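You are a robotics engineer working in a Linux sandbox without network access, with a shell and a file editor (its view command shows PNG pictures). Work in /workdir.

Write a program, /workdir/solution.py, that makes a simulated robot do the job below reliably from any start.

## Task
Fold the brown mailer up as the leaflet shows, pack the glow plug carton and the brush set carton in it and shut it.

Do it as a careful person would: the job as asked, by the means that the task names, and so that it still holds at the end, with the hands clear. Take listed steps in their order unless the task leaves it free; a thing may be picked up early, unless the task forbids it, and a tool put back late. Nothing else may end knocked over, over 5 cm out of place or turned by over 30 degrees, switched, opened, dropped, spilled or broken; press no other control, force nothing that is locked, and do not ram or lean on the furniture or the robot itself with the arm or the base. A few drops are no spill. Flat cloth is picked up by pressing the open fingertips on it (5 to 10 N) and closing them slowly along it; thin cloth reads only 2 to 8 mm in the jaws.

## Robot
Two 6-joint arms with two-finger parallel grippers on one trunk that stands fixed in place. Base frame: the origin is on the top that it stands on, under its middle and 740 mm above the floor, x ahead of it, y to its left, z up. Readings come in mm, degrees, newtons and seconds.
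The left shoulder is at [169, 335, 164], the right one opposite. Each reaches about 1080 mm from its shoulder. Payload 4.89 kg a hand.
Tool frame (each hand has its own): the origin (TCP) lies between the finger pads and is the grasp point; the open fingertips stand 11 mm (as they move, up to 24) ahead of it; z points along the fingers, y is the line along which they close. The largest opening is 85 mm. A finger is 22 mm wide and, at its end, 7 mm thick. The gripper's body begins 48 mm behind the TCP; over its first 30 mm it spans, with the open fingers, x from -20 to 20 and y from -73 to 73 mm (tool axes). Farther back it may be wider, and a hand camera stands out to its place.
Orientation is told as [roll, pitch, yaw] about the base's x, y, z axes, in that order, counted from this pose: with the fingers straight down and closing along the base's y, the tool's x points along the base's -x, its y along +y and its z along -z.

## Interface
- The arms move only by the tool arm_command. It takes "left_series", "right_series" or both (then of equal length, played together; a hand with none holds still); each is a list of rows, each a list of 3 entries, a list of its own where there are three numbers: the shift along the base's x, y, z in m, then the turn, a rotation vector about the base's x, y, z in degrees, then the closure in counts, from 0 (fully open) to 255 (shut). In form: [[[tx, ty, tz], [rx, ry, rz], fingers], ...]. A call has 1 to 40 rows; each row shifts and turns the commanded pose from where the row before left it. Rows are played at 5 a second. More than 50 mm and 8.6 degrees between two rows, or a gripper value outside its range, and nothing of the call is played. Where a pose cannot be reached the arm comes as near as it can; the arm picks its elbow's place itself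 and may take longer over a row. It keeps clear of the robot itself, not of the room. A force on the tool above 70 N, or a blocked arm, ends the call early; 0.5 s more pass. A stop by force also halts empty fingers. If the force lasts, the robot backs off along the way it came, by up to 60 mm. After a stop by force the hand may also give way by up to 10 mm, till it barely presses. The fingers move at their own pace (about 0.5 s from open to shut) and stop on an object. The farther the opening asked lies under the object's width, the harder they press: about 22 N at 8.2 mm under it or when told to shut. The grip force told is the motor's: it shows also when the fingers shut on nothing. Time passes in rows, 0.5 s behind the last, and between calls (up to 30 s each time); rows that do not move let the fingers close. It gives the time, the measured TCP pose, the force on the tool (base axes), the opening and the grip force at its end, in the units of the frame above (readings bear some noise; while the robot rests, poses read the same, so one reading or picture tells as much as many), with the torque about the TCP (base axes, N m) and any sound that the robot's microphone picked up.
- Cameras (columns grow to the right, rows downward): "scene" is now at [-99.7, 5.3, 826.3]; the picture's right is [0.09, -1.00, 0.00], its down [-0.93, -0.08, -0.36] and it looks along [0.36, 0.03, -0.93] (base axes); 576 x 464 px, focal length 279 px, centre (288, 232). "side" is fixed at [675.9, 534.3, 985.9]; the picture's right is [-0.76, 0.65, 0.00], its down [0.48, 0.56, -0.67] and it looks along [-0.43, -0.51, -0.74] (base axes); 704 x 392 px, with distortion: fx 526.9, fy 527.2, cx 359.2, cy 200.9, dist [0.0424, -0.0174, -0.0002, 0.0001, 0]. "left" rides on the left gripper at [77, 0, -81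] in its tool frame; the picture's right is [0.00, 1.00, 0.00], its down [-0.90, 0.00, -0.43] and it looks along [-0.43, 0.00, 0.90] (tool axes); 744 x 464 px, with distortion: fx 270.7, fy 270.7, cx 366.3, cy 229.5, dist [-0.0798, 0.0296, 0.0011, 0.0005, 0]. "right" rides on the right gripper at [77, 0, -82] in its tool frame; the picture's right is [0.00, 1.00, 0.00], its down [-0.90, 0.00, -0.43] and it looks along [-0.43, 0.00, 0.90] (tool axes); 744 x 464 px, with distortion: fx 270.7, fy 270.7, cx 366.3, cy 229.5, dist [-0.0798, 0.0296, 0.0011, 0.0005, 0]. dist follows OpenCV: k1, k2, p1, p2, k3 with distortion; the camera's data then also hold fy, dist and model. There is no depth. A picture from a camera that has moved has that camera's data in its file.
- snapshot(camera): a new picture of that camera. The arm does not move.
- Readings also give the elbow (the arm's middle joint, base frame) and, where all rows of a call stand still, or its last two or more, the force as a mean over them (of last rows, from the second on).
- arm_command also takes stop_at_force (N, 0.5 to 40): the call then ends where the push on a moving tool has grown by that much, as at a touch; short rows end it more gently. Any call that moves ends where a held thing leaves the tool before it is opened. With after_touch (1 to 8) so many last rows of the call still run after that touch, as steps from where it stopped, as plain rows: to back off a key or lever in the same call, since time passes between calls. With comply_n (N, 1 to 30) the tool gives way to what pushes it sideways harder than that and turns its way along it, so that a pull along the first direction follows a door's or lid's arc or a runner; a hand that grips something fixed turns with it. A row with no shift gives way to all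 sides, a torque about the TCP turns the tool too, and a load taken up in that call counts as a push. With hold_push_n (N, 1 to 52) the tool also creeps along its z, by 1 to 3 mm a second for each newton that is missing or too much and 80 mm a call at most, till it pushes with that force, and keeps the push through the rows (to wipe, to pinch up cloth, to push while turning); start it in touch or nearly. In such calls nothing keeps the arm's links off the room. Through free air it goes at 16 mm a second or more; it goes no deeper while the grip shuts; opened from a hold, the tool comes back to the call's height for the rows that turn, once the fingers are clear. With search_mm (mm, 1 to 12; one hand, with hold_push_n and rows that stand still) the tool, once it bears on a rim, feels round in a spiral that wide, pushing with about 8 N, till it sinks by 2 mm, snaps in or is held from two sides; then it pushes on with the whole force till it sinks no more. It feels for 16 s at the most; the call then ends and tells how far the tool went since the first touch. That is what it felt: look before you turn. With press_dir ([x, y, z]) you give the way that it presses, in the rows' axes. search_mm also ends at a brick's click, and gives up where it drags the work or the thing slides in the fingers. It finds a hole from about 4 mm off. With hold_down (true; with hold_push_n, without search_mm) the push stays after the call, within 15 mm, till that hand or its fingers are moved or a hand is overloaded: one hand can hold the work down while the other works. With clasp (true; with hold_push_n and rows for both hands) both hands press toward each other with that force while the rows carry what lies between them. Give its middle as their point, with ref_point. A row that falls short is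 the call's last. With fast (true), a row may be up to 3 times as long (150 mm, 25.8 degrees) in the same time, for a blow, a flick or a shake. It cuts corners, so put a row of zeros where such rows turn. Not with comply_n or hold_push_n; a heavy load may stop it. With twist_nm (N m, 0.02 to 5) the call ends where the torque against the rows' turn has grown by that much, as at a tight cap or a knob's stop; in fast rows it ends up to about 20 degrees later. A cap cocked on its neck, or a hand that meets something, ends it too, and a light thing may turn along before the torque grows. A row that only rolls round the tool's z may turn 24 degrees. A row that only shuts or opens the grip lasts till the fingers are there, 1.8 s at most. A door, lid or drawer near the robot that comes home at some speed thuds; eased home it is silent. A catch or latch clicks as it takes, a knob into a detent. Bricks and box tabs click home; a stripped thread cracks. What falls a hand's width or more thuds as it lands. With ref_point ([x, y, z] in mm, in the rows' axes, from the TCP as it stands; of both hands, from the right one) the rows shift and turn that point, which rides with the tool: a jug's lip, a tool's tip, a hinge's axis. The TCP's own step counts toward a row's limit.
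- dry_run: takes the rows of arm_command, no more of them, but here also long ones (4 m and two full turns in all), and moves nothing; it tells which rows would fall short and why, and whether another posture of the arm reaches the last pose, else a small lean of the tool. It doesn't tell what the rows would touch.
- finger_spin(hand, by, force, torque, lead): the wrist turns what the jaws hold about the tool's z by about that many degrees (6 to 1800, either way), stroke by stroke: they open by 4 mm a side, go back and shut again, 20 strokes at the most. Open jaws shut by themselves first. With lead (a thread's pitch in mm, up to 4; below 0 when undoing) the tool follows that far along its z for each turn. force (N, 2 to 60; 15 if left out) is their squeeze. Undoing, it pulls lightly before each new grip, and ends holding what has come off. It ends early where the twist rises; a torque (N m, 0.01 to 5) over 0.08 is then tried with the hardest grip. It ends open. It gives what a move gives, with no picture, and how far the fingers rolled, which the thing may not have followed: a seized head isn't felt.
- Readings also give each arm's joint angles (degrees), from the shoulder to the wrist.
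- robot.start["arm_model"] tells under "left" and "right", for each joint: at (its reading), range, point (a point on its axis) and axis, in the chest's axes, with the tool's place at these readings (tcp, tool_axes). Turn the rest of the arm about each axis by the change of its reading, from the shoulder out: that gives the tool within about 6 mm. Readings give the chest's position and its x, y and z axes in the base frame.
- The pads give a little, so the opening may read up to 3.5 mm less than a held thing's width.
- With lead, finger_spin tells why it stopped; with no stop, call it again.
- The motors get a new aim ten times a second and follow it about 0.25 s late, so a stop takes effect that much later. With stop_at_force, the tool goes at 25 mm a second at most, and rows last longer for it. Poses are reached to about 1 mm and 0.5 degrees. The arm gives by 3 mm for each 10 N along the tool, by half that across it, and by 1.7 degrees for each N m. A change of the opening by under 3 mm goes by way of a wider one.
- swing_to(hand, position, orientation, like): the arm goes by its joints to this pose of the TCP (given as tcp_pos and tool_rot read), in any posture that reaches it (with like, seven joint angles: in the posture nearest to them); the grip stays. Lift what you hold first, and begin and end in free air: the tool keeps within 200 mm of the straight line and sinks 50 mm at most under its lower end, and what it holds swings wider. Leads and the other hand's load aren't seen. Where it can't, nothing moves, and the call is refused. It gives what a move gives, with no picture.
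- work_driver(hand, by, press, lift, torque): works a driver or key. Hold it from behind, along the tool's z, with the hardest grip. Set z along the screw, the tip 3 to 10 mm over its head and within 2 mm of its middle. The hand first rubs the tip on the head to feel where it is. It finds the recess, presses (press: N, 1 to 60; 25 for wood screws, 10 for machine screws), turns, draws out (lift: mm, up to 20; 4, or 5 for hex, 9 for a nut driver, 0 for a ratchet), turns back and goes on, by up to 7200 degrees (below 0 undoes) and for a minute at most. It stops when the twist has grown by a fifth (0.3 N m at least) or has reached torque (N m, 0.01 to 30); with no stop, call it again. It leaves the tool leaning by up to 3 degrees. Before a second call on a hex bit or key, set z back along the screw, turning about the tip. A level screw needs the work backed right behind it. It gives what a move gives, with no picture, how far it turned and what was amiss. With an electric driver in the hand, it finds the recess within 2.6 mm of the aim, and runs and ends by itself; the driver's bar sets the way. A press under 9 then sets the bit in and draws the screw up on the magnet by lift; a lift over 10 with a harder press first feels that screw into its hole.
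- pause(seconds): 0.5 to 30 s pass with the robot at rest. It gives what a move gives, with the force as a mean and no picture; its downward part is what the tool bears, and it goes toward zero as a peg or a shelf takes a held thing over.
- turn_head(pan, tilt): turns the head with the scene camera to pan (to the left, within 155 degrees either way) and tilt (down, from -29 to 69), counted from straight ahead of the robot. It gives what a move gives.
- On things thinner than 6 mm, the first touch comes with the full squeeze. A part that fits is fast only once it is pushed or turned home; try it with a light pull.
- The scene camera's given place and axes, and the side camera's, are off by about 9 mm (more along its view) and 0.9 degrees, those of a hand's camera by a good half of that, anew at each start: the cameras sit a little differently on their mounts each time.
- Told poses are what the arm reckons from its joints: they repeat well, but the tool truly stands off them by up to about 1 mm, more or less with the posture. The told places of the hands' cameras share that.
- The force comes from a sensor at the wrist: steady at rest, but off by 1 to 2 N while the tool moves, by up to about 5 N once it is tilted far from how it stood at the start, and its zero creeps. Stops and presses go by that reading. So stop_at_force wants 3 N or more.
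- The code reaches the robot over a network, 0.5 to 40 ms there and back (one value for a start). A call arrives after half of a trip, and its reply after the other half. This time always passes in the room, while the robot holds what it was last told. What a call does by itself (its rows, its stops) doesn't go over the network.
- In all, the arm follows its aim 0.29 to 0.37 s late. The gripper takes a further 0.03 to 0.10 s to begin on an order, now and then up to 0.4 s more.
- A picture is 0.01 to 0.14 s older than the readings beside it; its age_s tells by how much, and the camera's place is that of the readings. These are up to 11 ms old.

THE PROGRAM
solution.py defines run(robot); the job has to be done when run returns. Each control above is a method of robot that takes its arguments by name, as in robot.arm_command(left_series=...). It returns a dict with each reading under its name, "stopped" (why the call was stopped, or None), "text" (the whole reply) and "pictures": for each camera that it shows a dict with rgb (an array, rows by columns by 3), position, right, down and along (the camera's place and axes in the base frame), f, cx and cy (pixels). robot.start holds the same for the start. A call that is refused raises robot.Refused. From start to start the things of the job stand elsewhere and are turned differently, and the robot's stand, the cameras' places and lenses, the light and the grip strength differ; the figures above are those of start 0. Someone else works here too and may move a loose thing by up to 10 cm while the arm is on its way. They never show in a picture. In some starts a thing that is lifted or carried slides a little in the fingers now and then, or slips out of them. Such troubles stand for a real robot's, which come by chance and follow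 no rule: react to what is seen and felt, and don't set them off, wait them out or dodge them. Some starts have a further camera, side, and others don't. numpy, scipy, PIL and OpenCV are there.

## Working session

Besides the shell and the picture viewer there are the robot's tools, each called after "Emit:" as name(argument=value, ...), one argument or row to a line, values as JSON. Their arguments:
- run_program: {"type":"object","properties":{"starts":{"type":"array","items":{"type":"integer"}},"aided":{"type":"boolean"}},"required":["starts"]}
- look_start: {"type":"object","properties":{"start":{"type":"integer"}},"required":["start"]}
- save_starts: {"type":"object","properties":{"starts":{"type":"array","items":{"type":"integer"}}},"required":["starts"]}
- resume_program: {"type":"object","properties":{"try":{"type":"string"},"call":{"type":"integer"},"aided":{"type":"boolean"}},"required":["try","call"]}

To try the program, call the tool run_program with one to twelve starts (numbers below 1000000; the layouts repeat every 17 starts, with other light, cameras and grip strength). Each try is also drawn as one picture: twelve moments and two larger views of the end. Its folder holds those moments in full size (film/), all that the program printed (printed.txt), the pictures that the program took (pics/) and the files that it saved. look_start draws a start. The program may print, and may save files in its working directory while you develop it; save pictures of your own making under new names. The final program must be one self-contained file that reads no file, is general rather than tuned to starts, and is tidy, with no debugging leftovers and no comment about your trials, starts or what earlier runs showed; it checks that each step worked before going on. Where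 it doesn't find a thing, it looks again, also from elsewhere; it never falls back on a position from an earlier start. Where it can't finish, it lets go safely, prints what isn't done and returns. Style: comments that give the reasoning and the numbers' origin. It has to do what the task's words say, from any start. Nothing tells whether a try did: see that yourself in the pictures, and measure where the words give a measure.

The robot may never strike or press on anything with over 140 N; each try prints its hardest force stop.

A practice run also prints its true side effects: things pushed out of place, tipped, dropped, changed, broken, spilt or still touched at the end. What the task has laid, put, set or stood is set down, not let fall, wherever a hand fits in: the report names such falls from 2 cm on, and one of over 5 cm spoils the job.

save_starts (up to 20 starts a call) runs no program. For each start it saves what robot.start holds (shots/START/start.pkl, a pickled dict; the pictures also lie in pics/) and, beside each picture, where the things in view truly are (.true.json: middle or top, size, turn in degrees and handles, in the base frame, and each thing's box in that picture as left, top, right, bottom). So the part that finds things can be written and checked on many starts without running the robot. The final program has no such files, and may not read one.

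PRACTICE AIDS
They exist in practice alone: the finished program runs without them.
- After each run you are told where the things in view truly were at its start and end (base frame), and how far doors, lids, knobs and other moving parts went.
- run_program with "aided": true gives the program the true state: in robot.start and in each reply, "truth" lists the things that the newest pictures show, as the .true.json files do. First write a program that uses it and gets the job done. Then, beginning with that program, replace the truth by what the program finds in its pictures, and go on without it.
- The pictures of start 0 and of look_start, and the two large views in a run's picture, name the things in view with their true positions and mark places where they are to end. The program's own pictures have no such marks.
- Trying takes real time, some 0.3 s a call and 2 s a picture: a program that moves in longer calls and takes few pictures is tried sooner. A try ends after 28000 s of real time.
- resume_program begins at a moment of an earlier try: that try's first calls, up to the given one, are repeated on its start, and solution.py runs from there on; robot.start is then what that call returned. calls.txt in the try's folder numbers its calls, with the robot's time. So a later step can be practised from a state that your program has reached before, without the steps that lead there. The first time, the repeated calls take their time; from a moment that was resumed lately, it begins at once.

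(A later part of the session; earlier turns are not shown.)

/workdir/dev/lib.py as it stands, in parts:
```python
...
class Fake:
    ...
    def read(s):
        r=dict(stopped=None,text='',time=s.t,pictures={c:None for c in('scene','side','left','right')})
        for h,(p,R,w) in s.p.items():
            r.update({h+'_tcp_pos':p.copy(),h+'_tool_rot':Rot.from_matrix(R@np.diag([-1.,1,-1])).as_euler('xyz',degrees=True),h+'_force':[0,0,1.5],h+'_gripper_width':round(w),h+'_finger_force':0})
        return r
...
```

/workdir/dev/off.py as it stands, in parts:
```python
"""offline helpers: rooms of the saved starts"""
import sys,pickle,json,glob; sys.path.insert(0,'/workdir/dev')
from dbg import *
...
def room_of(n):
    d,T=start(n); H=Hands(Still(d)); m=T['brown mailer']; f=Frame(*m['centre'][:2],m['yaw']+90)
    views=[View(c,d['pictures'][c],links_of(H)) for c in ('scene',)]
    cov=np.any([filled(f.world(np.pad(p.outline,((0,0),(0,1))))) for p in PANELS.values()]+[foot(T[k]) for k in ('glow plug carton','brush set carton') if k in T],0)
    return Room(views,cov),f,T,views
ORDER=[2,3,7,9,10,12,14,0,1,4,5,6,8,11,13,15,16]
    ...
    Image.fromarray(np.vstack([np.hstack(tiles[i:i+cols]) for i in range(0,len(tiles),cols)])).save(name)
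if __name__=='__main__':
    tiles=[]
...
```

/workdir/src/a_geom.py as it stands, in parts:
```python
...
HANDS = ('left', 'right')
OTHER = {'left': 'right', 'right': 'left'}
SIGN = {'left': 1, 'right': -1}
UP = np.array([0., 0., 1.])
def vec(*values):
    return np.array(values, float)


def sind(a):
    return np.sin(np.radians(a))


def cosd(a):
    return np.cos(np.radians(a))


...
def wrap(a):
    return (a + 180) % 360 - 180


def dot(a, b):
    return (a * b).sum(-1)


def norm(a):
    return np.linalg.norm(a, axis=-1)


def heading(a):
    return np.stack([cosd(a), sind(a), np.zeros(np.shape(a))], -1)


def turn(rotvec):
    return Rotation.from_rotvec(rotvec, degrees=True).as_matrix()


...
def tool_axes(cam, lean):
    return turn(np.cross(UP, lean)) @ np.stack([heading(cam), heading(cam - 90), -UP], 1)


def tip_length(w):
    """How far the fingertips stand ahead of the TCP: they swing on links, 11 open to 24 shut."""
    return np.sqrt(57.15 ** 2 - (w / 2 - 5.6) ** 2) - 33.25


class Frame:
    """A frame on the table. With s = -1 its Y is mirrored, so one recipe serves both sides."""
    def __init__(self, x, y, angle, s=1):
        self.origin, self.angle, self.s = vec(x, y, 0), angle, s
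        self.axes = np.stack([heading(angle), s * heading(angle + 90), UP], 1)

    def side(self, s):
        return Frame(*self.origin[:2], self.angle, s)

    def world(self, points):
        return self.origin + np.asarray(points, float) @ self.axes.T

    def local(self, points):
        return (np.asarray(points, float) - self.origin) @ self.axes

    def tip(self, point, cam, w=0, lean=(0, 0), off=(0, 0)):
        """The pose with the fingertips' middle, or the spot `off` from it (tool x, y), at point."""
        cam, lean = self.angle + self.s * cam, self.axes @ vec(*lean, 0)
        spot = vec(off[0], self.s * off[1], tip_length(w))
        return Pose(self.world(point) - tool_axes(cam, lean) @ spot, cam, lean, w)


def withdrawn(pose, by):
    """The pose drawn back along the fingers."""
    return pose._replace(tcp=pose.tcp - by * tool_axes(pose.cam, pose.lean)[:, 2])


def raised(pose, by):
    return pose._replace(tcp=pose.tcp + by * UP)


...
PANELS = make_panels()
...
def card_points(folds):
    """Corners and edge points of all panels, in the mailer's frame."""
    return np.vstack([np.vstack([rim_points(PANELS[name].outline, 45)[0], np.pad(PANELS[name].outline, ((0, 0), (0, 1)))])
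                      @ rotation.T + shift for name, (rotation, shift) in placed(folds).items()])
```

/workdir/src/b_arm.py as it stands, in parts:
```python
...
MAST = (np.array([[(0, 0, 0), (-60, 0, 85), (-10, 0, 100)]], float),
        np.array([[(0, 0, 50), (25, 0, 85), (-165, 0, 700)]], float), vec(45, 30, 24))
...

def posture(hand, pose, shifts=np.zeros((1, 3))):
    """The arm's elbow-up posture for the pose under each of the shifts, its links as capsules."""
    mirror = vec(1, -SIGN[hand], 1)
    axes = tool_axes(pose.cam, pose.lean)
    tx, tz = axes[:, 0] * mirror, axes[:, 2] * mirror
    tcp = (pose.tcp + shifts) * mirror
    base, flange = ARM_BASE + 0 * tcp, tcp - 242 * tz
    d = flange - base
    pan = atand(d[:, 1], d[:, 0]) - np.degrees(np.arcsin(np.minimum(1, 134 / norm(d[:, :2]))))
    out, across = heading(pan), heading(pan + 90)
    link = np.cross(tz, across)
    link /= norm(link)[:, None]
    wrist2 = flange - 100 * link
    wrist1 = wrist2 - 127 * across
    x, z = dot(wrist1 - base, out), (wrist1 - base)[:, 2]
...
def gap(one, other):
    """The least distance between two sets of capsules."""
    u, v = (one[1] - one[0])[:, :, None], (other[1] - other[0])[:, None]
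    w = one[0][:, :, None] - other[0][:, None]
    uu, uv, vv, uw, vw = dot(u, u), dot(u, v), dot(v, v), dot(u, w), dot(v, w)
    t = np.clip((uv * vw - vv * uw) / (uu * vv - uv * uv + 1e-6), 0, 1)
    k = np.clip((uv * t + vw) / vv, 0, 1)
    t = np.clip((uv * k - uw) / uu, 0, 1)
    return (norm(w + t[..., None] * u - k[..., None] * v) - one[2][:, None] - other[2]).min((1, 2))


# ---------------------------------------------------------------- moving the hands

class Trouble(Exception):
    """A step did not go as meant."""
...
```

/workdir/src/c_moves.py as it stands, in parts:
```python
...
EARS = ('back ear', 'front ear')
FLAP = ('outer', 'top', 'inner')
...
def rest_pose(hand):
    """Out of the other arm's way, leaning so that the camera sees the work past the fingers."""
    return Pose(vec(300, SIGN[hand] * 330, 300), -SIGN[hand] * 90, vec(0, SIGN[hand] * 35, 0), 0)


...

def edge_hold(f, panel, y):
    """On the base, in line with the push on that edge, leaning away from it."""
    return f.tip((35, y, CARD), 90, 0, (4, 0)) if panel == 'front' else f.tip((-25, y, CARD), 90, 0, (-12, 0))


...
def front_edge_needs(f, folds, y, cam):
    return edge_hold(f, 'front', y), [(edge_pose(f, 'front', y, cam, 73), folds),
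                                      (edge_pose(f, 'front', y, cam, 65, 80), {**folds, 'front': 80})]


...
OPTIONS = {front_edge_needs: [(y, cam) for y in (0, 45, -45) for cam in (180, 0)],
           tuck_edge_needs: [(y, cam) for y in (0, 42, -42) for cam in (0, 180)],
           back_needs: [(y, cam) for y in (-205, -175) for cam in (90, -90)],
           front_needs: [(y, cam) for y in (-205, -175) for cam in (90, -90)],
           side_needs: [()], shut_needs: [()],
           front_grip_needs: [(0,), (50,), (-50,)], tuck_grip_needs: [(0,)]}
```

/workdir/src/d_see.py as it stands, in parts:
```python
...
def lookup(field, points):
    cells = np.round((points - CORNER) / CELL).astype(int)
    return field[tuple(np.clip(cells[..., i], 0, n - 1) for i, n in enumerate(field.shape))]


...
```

View /workdir/pics/t.png

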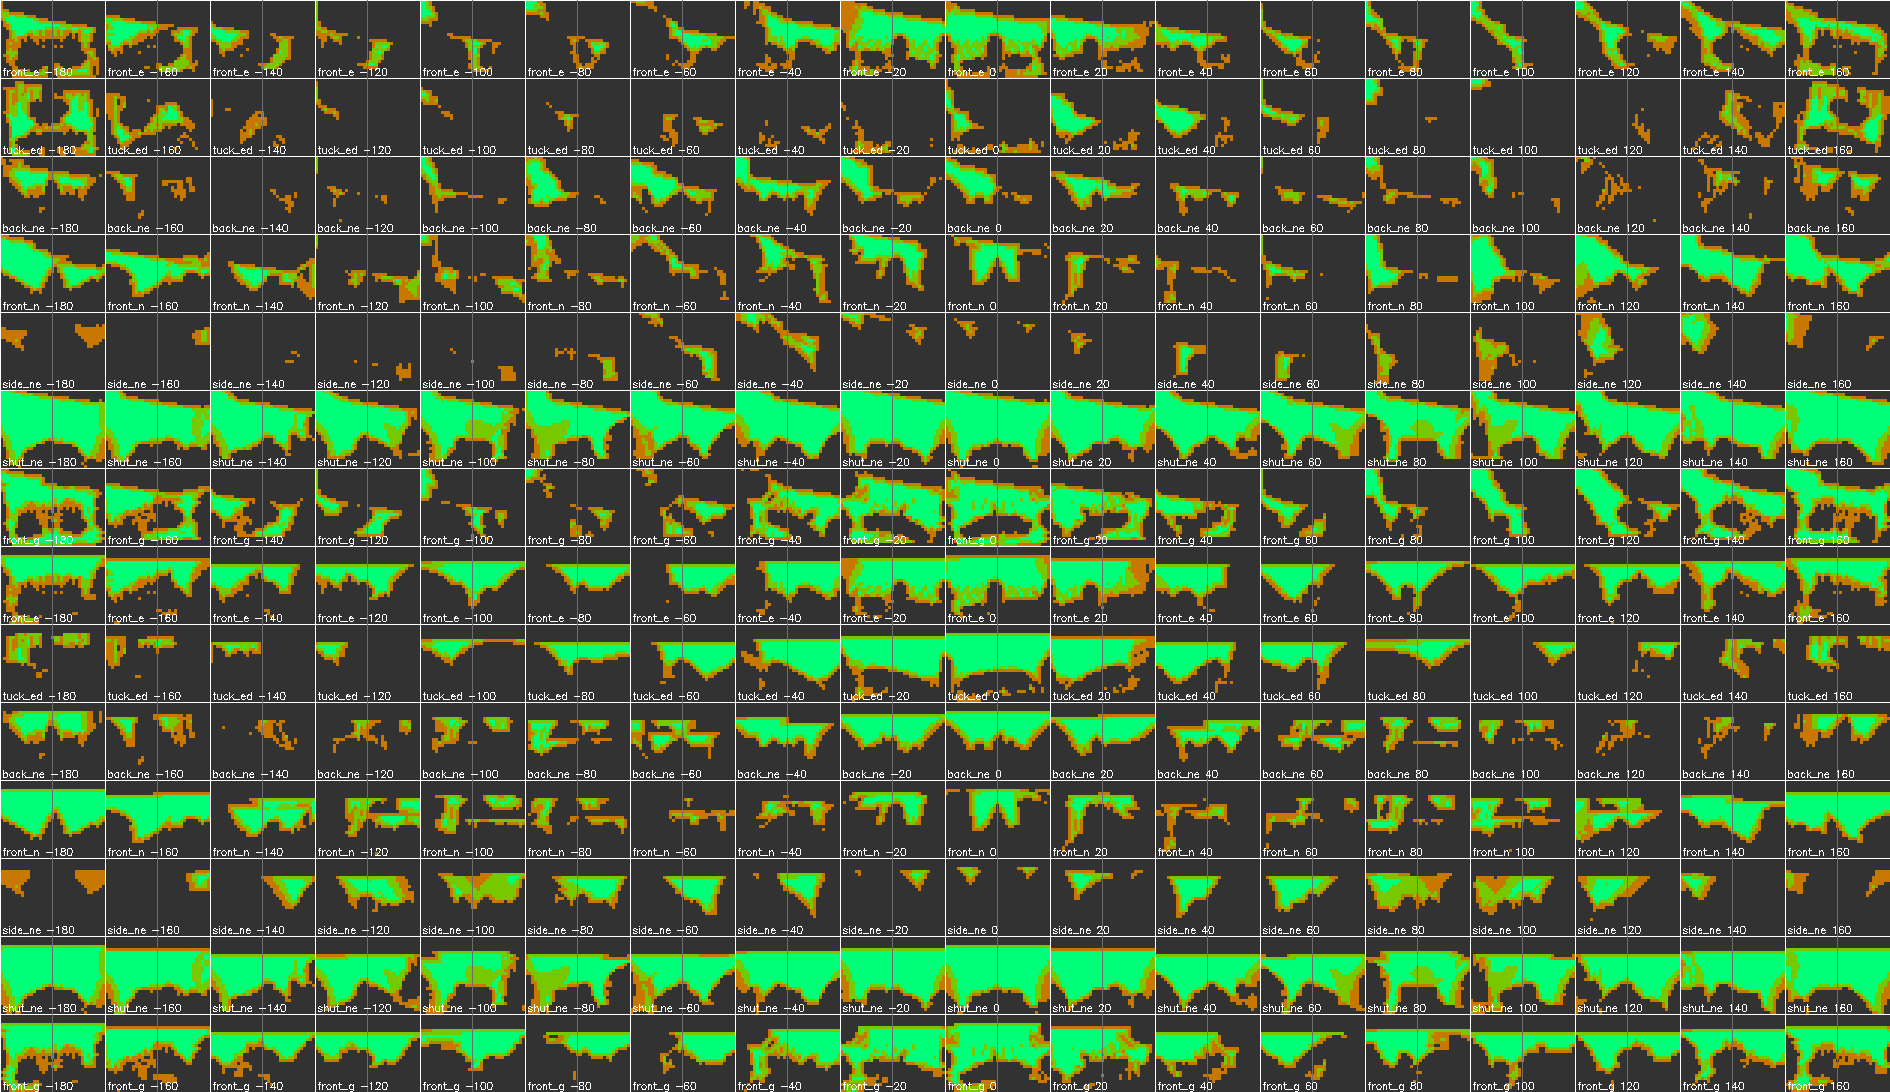

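```bash
cd /workdir; python3 - <<'EOF'
p='src/b_arm.py'; s=open(p).read()
a=s.index('def posture('); b=s.index('    base, flange =')
s=s[:a]+'''def posture(hand, pose, places=HERE):
    """The arm's elbow-up posture for the pose, carried to each of the places; its links as capsules."""
    mirror = vec(1, -SIGN[hand], 1)
    axes = tool_axes(pose.cam, pose.lean)
    tcp, ahead, aside = np.moveaxis(carried(places, pose.tcp + [0 * UP, axes[:, 2], axes[:, 0]]) * mirror, 1, 0)
    tz, tx = ahead - tcp, aside - tcp
'''+s[b:]
s=s.replace('pose.tcp + [0 * UP, axes[:, 2], axes[:, 0]]','pose.tcp + np.array([0 * UP, axes[:, 2], axes[:, 0]])')
s=s.replace('''    uu, uv, vv, uw, vw = dot(u, u), dot(u, v), dot(v, v), dot(u, w), dot(v, w)''','''    uu, uv, vv, uw, vw = dot(u, u) + 1e-6, dot(u, v), dot(v, v) + 1e-6, dot(u, w), dot(v, w)''')
open(p,'w').write(s)
p='src/a_geom.py'; s=open(p).read()
s=s.replace("    return (a * b).sum(-1)","    return np.einsum('...i,...i', a, b)").replace("    return np.linalg.norm(a, axis=-1)","    return np.sqrt(dot(a, a))")
s=s.replace('''def withdrawn(''','''HERE = np.zeros((1, 3))


def carried(places, points):
    """The points of a frame, for that frame at each of the places (x, y, angle)."""
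    (x, y, angle), (u, v, z) = places.T[..., None], np.asarray(points, float).T
    return np.stack([x + u * cosd(angle) - v * sind(angle), y + u * sind(angle) + v * cosd(angle), z + 0 * x], -1)


def withdrawn(''')
s=s.replace('''        self.origin, self.angle, self.s = vec(x, y, 0), angle, s
''','''        self.origin, self.angle, self.s = vec(x, y, 0), angle, s
        self.place = vec(x, y, angle)
''').replace("Frame(*self.origin[:2], self.angle, s)","Frame(*self.place, s)")
open(p,'w').write(s)
p='src/c_moves.py'; s=open(p).read()
s=s.replace('''65, 80), {**folds, 'front': 80})]''','''65, 80), {**folds, 'front': 80})]''')
s=s.replace('''def edge_hold(''','''# The blank's inner corners, where a fingertip cannot slide off, and the way into each.
NOOKS = (((236, 82.5), 225), ((67.5, 145.5), 225), ((-67.5, 145.5), 315))


def push_way(f, nook, direction, length, cam):
    """Shoving the flat blank by an inner corner, the fingertips just clear of the table."""
    spot, inward = vec(*nook[0], 1.2), heading(nook[1])
    start = f.tip(spot - 9 * inward, cam)
    return [raised(start, 40), start, f.tip(spot, cam), f.tip(spot + length * heading(direction), cam)]


def edge_hold(''')
open(p,'w').write(s)
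EOF
cat > src/e_plan.py <<'EOF'
# ---------------------------------------------------------------- planning where to work
# The arms' common reach is small, so the mailer is slid to a fit place for each step. A place is
# rated by its least margin in mm; a joint's degrees count as about what the tool moves for them.

Way = namedtuple('Way', 'margin hand s option')
HOPELESS, ENOUGH, AMPLE = -15, 8, 25
GRID_STEP, GRID_CORNER, GRID_SHAPE = vec(18, 18, 10), vec(0, -252, -180), (22, 29, 36)
NODES = np.indices(GRID_SHAPE).reshape(3, -1).T
PLACES = GRID_CORNER + GRID_STEP * NODES
# A degree's turn moves the blank's rim by about 3 mm.
EFFORT = vec(1, 1, 3)


def mirrored(folds, s):
    return {(name[0], s * name[1]) if isinstance(name, tuple) else name: a for name, a in folds.items()}


def spread_out(points, count):
    """So many of the points, as far apart as may be."""
    chosen = list(points[:1])
    while 0 < len(chosen) < count:
        chosen.append(points[norm(points[:, None] - np.array(chosen)).min(1).argmax()])
    return np.array(chosen).reshape(-1, 3)


def some(links, rows, columns=slice(None)):
    return links[0][rows, columns], links[1][rows, columns], links[2][columns]


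def between(one, other, count):
    """Places on the straight way from one to the other, turning the short way round."""
    change = other - one
    return one + np.linspace(0, 1, count)[:, None] * vec(*change[:2], wrap(change[2]))


def effort(one, other):
    change = other - one
    change[..., 2] = wrap(change[..., 2])
    return norm(change * EFFORT)


def shoved(f, spot, shift):
    """Where a push at a spot takes the flat blank: friction acts about its centre of area, at a mean 130 mm."""
    place = f.place
    for _ in range(10):
        at, centre = carried(place[None], [spot * vec(1, f.s, 0), (65, 0, 0)])[0]
        spin = np.degrees(np.cross(at - centre, shift / 10)[2] / (130 ** 2 + dot(at - centre, at - centre)))
        place = at + shift / 10 + turn(spin * UP) @ (place * vec(1, 1, 0) - at) + (place[2] + spin) * UP
    return place


class Planner:
    def __init__(self, room):
        self.room, self.shapes = room, {}

    def shape(self, folds):
        """The mailer's points, and a few of those that stand up: what lies flat passes under the robot."""
        key = str(sorted(folds.items(), key=str))
        if key not in self.shapes:
            points = card_points(folds)
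            self.shapes[key] = points, spread_out(points[points[:, 2] > 12], 22)
        return self.shapes[key]

    def arm_margin(self, hand, pose, places=HERE):
        """The joints' limits are 159 (elbow, where the arm meets itself) and 175 (roll)."""
        arm = posture(hand, pose, places)
        margin = np.min([5 * (156 - arm.elbow), 2 * (arm.elbow - 15), 3 * (170 - abs(arm.roll))], 0)
        live = margin > HOPELESS
        first, last, radii = some(arm.links, live, slice(5, None))
        clear = np.minimum(lookup(self.room.free, first), lookup(self.room.free, last)) - radii
        tips = carried(places[live], [withdrawn(pose, -tip_length(pose.w)).tcp])[:, 0]
        margin[live] = np.min([margin[live], clear.min(1), lookup(self.room.free, tips) - 12,
                               gap(some(arm.links, live, slice(4, None)), MAST)], 0)
        return margin, arm.links

    def margins(self, needs, folds, hand, s, option, places):
        f = Frame(0, 0, 0, s)
        hold, work = needs(f, mirrored(folds, s), *option)
        base = np.pad(PANELS['base'].outline, ((0, 0), (0, 1)))
        margin = lookup(self.room.inside, carried(places, base)).min(1) + 5
        if hold is None:
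            other = posture(OTHER[hand], rest_pose(OTHER[hand]), 0 * places).links
        else:
            held, other = self.arm_margin(OTHER[hand], hold, places)
            margin = np.min([margin, held, lookup(self.room.inside, carried(places, [hold.tcp])[:, 0]) - 25], 0)
        for pose, shape in work:
            live = np.flatnonzero(margin > HOPELESS)
            own, links = self.arm_margin(hand, pose, places[live])
            margin[live] = np.minimum(margin[live], own)
            links, live = some(links, own > HOPELESS), live[own > HOPELESS]
            if not len(live):
                break
            points, high = (carried(places[live], f.world(p)) for p in self.shape(shape))
            # The capsules are wider than the links: the arms were seen to pass at a gap of -8.
            found = [margin[live], gap(links, some(other, live)) + 8, lookup(self.room.free, points).min(1) + 5]
            if high.shape[1]:
                for thing in (MAST, some(links, slice(None), slice(7)), some(other, live, slice(7))):
                    found.append(ball_gap(high, thing))
            margin[live] = np.min(found, 0)
        return np.clip(margin, HOPELESS, AMPLE)

    def ways(self, needs, folds, f, sides=(1, -1)):
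        """The ways to do a step with the mailer where it is, best first."""
        return sorted((Way(self.margins(needs, folds, hand, s, option, f.place[None])[0], hand, s, option)
                       for option in OPTIONS[needs] for s in sides for hand in HANDS), key=lambda way: -way.margin)

    def best_margins(self, needs, folds, places, sides=(1, -1)):
        best = np.full(len(places), float(HOPELESS))
        for option in OPTIONS[needs]:
            for s in sides:
                for hand in HANDS:
                    open_ = best < AMPLE
                    if open_.any():
                        best[open_] = np.maximum(best[open_], self.margins(needs, folds, hand, s, option, places[open_]))
        return best

    def costs_from(self, place, margin):
        """The cost of sliding from the place to each node of the grid, dear where the margin is small."""
        toll = np.where(margin > HOPELESS / 2, 1 + (np.maximum(0, 12 - margin) / 3) ** 2, np.inf)
        near = np.argsort(effort(place, PLACES))[:8]
        links = [(np.full(8, len(PLACES)), near, (effort(place, PLACES[near]) + 1) * np.minimum(toll[near], 200))]
        for step in np.indices((3, 3, 3)).reshape(3, -1).T - 1:
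            if step.any():
                to = np.ravel_multi_index((NODES + step).T, GRID_SHAPE, mode=('clip', 'clip', 'wrap'))
                at = np.flatnonzero(np.isfinite(toll[to]) & ((NODES[to] - NODES)[:, :2] == step[:2]).all(1))
                links.append((at, to[at], norm(step * GRID_STEP * EFFORT) * toll[to[at]]))
        at, to, cost = (np.concatenate(part) for part in zip(*links))
        costs, before = dijkstra(sparse.csr_matrix((cost, (at, to)), (len(PLACES) + 1,) * 2),
                                 indices=len(PLACES), return_predecessors=True)
        return costs[:-1], before

    def slide(self, handle, needs, folds, f, sides=(1, -1)):
        """How to take hold of the mailer and through which places to slide it; None if that gains nothing."""
        grips = [way for way in self.ways(handle, folds, f) if way.margin > -3][:5]
        best, found = self.ways(needs, folds, f, sides)[0].margin + 3, None
        rated = np.full(len(PLACES), np.nan)
        for grip in grips:
            if best > AMPLE - 6:
                break
            costs, before = self.costs_from(f.place, self.margins(handle, folds, *grip[1:], PLACES))
            loss = costs / 70 + max(0, ENOUGH - grip.margin)
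            for batch in np.array_split(np.argsort(loss), 40):
                batch = batch[AMPLE - loss[batch] > best]
                if not len(batch):
                    break
                new = batch[np.isnan(rated[batch])]
                rated[new] = self.best_margins(needs, folds, PLACES[new], sides)
                node = batch[np.argmax(rated[batch] - loss[batch])]
                if rated[node] - loss[node] > best:
                    best, path = rated[node] - loss[node], [node]
                    while before[path[0]] < len(PLACES):
                        path.insert(0, before[path[0]])
                    found = grip, [f.place, *PLACES[path]]
        return found and (found[0], self.straightened(handle, folds, *found))

    def straightened(self, handle, folds, grip, places):
        """Leave out the places that a straight slide passes just as safely."""
        margin = self.margins(handle, folds, *grip[1:], np.array(places))
        kept = [0]
        while kept[-1] < len(places) - 1:
            i = kept[-1]
            kept.append(next((k for k in range(len(places) - 1, i + 1, -1)
                              if self.margins(handle, folds, *grip[1:], between(places[i], places[k], 25)).min()
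                              >= min(12, margin[i:k + 1].min()) - 1), i + 1))
        return [places[i] for i in kept]

    def push(self, f, steps_wanted):
        """The shove of the flat blank after which one of these steps is best done: hand and poses."""
        pushes = []
        for s, nook, turned, length in itertools.product((1, -1), NOOKS, (-35, 0, 35), (25, 50, 80, 120)):
            g = f.side(s)
            after = shoved(g, vec(*nook[0], 0), length * g.axes @ heading(nook[1] + turned))
            ways = [(hand, push_way(g, nook, nook[1] + turned, length, cam)) for hand in HANDS for cam in (0, 180)]
            reach = [min(self.free_margin(hand, pose) for pose in way[1::2]) for hand, way in ways]
            # On its way the blank must come no nearer to anything than it is.
            clear = lookup(self.room.free, carried(between(f.place, after, 6), self.shape({})[0])).min(1)
            if max(reach) > 3 and clear.min() >= min(clear[0] - 3, 10):
                pushes.append((after, length, ways[int(np.argmax(reach))]))
        if pushes:
            places, lengths, ways = zip(*pushes)
            # A shove ends some 10 mm and 5 degrees off what is foreseen, so its neighbours count too.
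            misses = vec(10, 10, 5) * np.vstack([HERE, np.eye(3), -np.eye(3)])
            around = (np.array(places)[:, None] + misses).reshape(-1, 3)
            score = np.max([self.best_margins(needs, {}, around) for needs in steps_wanted], 0)
            return ways[int(np.argmax(score.reshape(len(places), -1).mean(1) - np.array(lengths) / 30))]

    def free_margin(self, hand, pose, other=None):
        """For one pose, with the other hand at the given pose or at rest."""
        margin, links = self.arm_margin(hand, pose)
        return min(margin[0], gap(links, posture(OTHER[hand], other or rest_pose(OTHER[hand])).links)[0] + 8)
EOF
python3 - <<'EOF'
p='/workdir/src/b_arm.py'; s=open(p).read()
s=s.replace('''

# ---------------------------------------------------------------- moving the hands''','''

def ball_gap(points, links):
    """The least distance between points and a set of capsules."""
    along, offset = (links[1] - links[0])[:, None], points[:, :, None] - links[0][:, None]
    share = np.clip(dot(offset, along) / dot(along, along), 0, 1)
    return (norm(offset - share[..., None] * along) - links[2]).min((1, 2))


# ---------------------------------------------------------------- moving the hands''')
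open(p,'w').write(s)
p='/workdir/src/a_geom.py'; s=open(p).read()
open(p,'w').write('import itertools\n'+s)
EOF
cat > dev/chain.py <<'EOF'
import sys; sys.path.insert(0,'/workdir/dev')
from off import *
LID={'back':42,'tuck':35}
def chain(n,dx=None):
    r,f,T,v=room_of(n); P=Planner(r); folds={}; t0=time.time(); out=[f'{n}:']
    if dx is not None: f=Frame(*(f.place+dx))
    def prep(needs,handle,sides=(1,-1)):
        nonlocal f
        for i in range(3):
            w=P.ways(needs,folds,f,sides)[0]
            if w.margin>=ENOUGH: break
            m=P.slide(handle,needs,folds,f,sides)
            if not m: break
            g,pl=m; f=Frame(*pl[-1]); b=min(P.margins(handle,folds,*g[1:],between(a,c,20)).min() for a,c in zip(pl,pl[1:]))
            out.append(f'>{g.hand[0]}{len(pl)-1}({b:.0f})'+str(f.place.round().astype(int)).replace('  ',' '))
        w=P.ways(needs,folds,f,sides)[0]; out.append(f'{needs.__name__[:-6]}{w.s:+d}{w.hand[0]}={w.margin:.0f}'+('!!!' if w.margin<3 else '')); return w
    for i in range(4):
        a,b=P.ways(front_edge_needs,{},f)[0],P.ways(tuck_edge_needs,{},f)[0]
        if max(a.margin,b.margin)>=ENOUGH: break
        h,way=P.push(f,(front_edge_needs,tuck_edge_needs)); sp=f.local(way[2].tcp); f=Frame(*shoved(f,sp*vec(1,1,0),way[3].tcp-way[2].tcp)); out.append(f'push {h[0]} {sp[:2].round()} {f.place.round()}')
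    if b.margin>=ENOUGH:
        prep(tuck_edge_needs,None); folds.update(LID); prep(front_edge_needs,tuck_grip_needs); folds['front']=45
    else:
        prep(front_edge_needs,None); folds['front']=45; prep(tuck_edge_needs,front_grip_needs); folds.update(LID)
    prep(back_needs,front_grip_needs); folds['back']=88
    prep(front_needs,front_grip_needs); folds['front']=88
    sides=[1,-1]
    while sides:
        w=prep(side_needs,front_grip_needs,sides); sides.remove(w.s); folds.update({(k,w.s):90 for k in EARS+FLAP+('wing',)})
    prep(shut_needs,front_grip_needs)
    print(' '.join(out),f'{time.time()-t0:.0f}s',flush=True)
if __name__=='__main__':
    for n in (list(map(int,sys.argv[1:])) or ORDER): chain(n)
EOF
export OMP_NUM_THREADS=1; (python3 dev/chain.py 2 3 7 9 10 12 14 > /tmp/a.txt 2>&1 &  python3 dev/chain.py 0 1 4 5 6 8 11 13 15 16 > /tmp/b.txt 2>&1; wait); cat /tmp/a.txt /tmp/b.txt
```

```text
2: front_edge+1r=9 >r4(5)[ 162 -144 -50] tuck_edge-1r=25 >r1(22)[ 216 -126 -40] back-1r=25 >r1(21)[234 -54 -50] front-1r=25 side+1l=12 >l1(25)[360 162 -30] side-1r=25 shut+1l=25 12s
3: push l [ 68. 145.] [  23. -187.   -2.] front_edge-1r=10 >r2(11)[ 180 -216 -40] tuck_edge+1r=23 >r1(25)[ 216 -126 -20] back-1r=25 front-1r=18 >l2(12)[ 144 -126 -50] side+1l=21 >r1(25)[ 306 -198 -140] side-1l=23 shut+1r=19 21s
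7: front_edge-1l=13 >l2(12)[180 216 40] tuck_edge-1l=25 >l1(18)[198 126 20] back+1l=22 front+1l=16 >l1(13)[108 126 50] side-1r=22 >l1(25)[306 198 140] side+1r=23 shut-1l=19 21s
9: push l [236.  83.] [ 120. -202.   16.] push l [236. -82.] [  42. -188.   11.] front_edge+1r=16 >r5(2)[ 180 -108 -60] tuck_edge-1r=22 back-1r=14 >r1(25)[ 198 -108 -70] front-1r=25 side+1l=11 >l1(25)[216 72 40] side-1r=25 shut+1l=25 13s
10: tuck_edge-1l=16 front_edge-1r=17 >r1(-1)[ 198 -108 -20] back-1r=25 front-1r=16 >l1(19)[ 198 -108 -40] side+1l=25 >r1(25)[234 54 40] side-1r=25 shut+1l=25 10s
12: tuck_edge+1r=22 front_edge+1l=17 >l1(10)[234 72 -10] back+1l=25 >l1(14)[216 72  0] front+1l=25 >l1(25)[252 108 30] side-1r=25 >l1(25)[252 -18 -40] side+1l=25 shut+1l=25 10s
14: push r [236. -83.] [  91. -123.    9.] tuck_edge-1l=25 >l1(25)[ 198 -126  0] front_edge-1l=25 >r1(10)[216 -54 30] back+1l=25 >l2(10)[306 -72  0] front-1r=25 >l1(13)[ 162 -108 -50] side+1l=25 >l2(13)[198 108 40] side-1r=25 shut+1l=25 13s
0: front_edge+1r=25 >l1(25)[270 108 170] tuck_edge-1l=25 back-1l=17 front-1l=25 >l1(25)[270 180 140] side-1l=25 >l1(25)[270 252 150] side+1r=22 shut-1l=8 7s
1: front_edge+1l=25 >l1(25)[252 108 170] tuck_edge-1l=25 back-1l=16 front-1l=25 >l1(25)[252 180 140] side-1l=25 >l1(25)[270 252 150] side+1r=22 shut-1l=8 7s
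4: front_edge+1l=25 >l1(25)[216 72 160] tuck_edge-1l=25 back+1l=-15!!! front-1l=25 >l1(25)[252 126 130] side-1l=25 >l1(25)[270 252 150] side+1r=22 shut-1l=8 8s
5: front_edge-1r=25 >l1(25)[180 36 160] tuck_edge-1l=25 back+1l=-15!!! >l1(25)[180 18 150] front+1r=25 >l1(15)[216 90 120] side-1l=25 >r1(25)[ 216 -90 -120] side+1r=25 shut-1l=18 10s
6: front_edge+1r=25 >l1(25)[270 54 160] tuck_edge-1l=24 back-1l=21 front+1r=25 >l1(25)[288 108 130] side-1l=25 >l1(25)[270 252 150] side+1r=22 shut-1l=8 7s
8: front_edge+1l=18 >l1(18)[ 288 -54 -160] tuck_edge+1r=24 back+1r=22 front+1r=25 >l1(25)[252 72 120] side-1l=25 >l1(25)[270 252 150] side+1r=22 shut-1l=8 8s
11: tuck_edge+1r=14 front_edge+1l=20 back+1r=13 front-1l=25 >l1(25)[270 54 120] side-1l=25 >r1(25)[ 270 -126 -130] side+1r=25 shut+1r=25 9s
13: front_edge+1l=25 >l1(25)[ 234 -108 -170] tuck_edge+1r=25 >l1(21)[ 252 -108 -180] back+1r=25 front+1r=25 >l1(25)[270 -54 110] side-1l=25 >l1(25)[ 288 -126 -20] side+1l=25 shut-1r=25 11s
15: front_edge+1l=25 >l1(25)[ 216 -72 -160] tuck_edge+1r=25 back+1l=-15!!! front+1r=25 >l1(25)[234 72 120] side-1l=25 >r1(25)[ 234  18 -110] side+1r=25 shut+1r=25 10s
16: front_edge+1l=25 >l1(25)[216 108 170] tuck_edge-1l=25 >l1(4)[252 72 170] back-1l=25 front-1l=25 >l1(20)[216 90 120] side-1l=25 >r1(25)[ 216 -90 -120] side+1r=25 shut-1l=18 11s
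```

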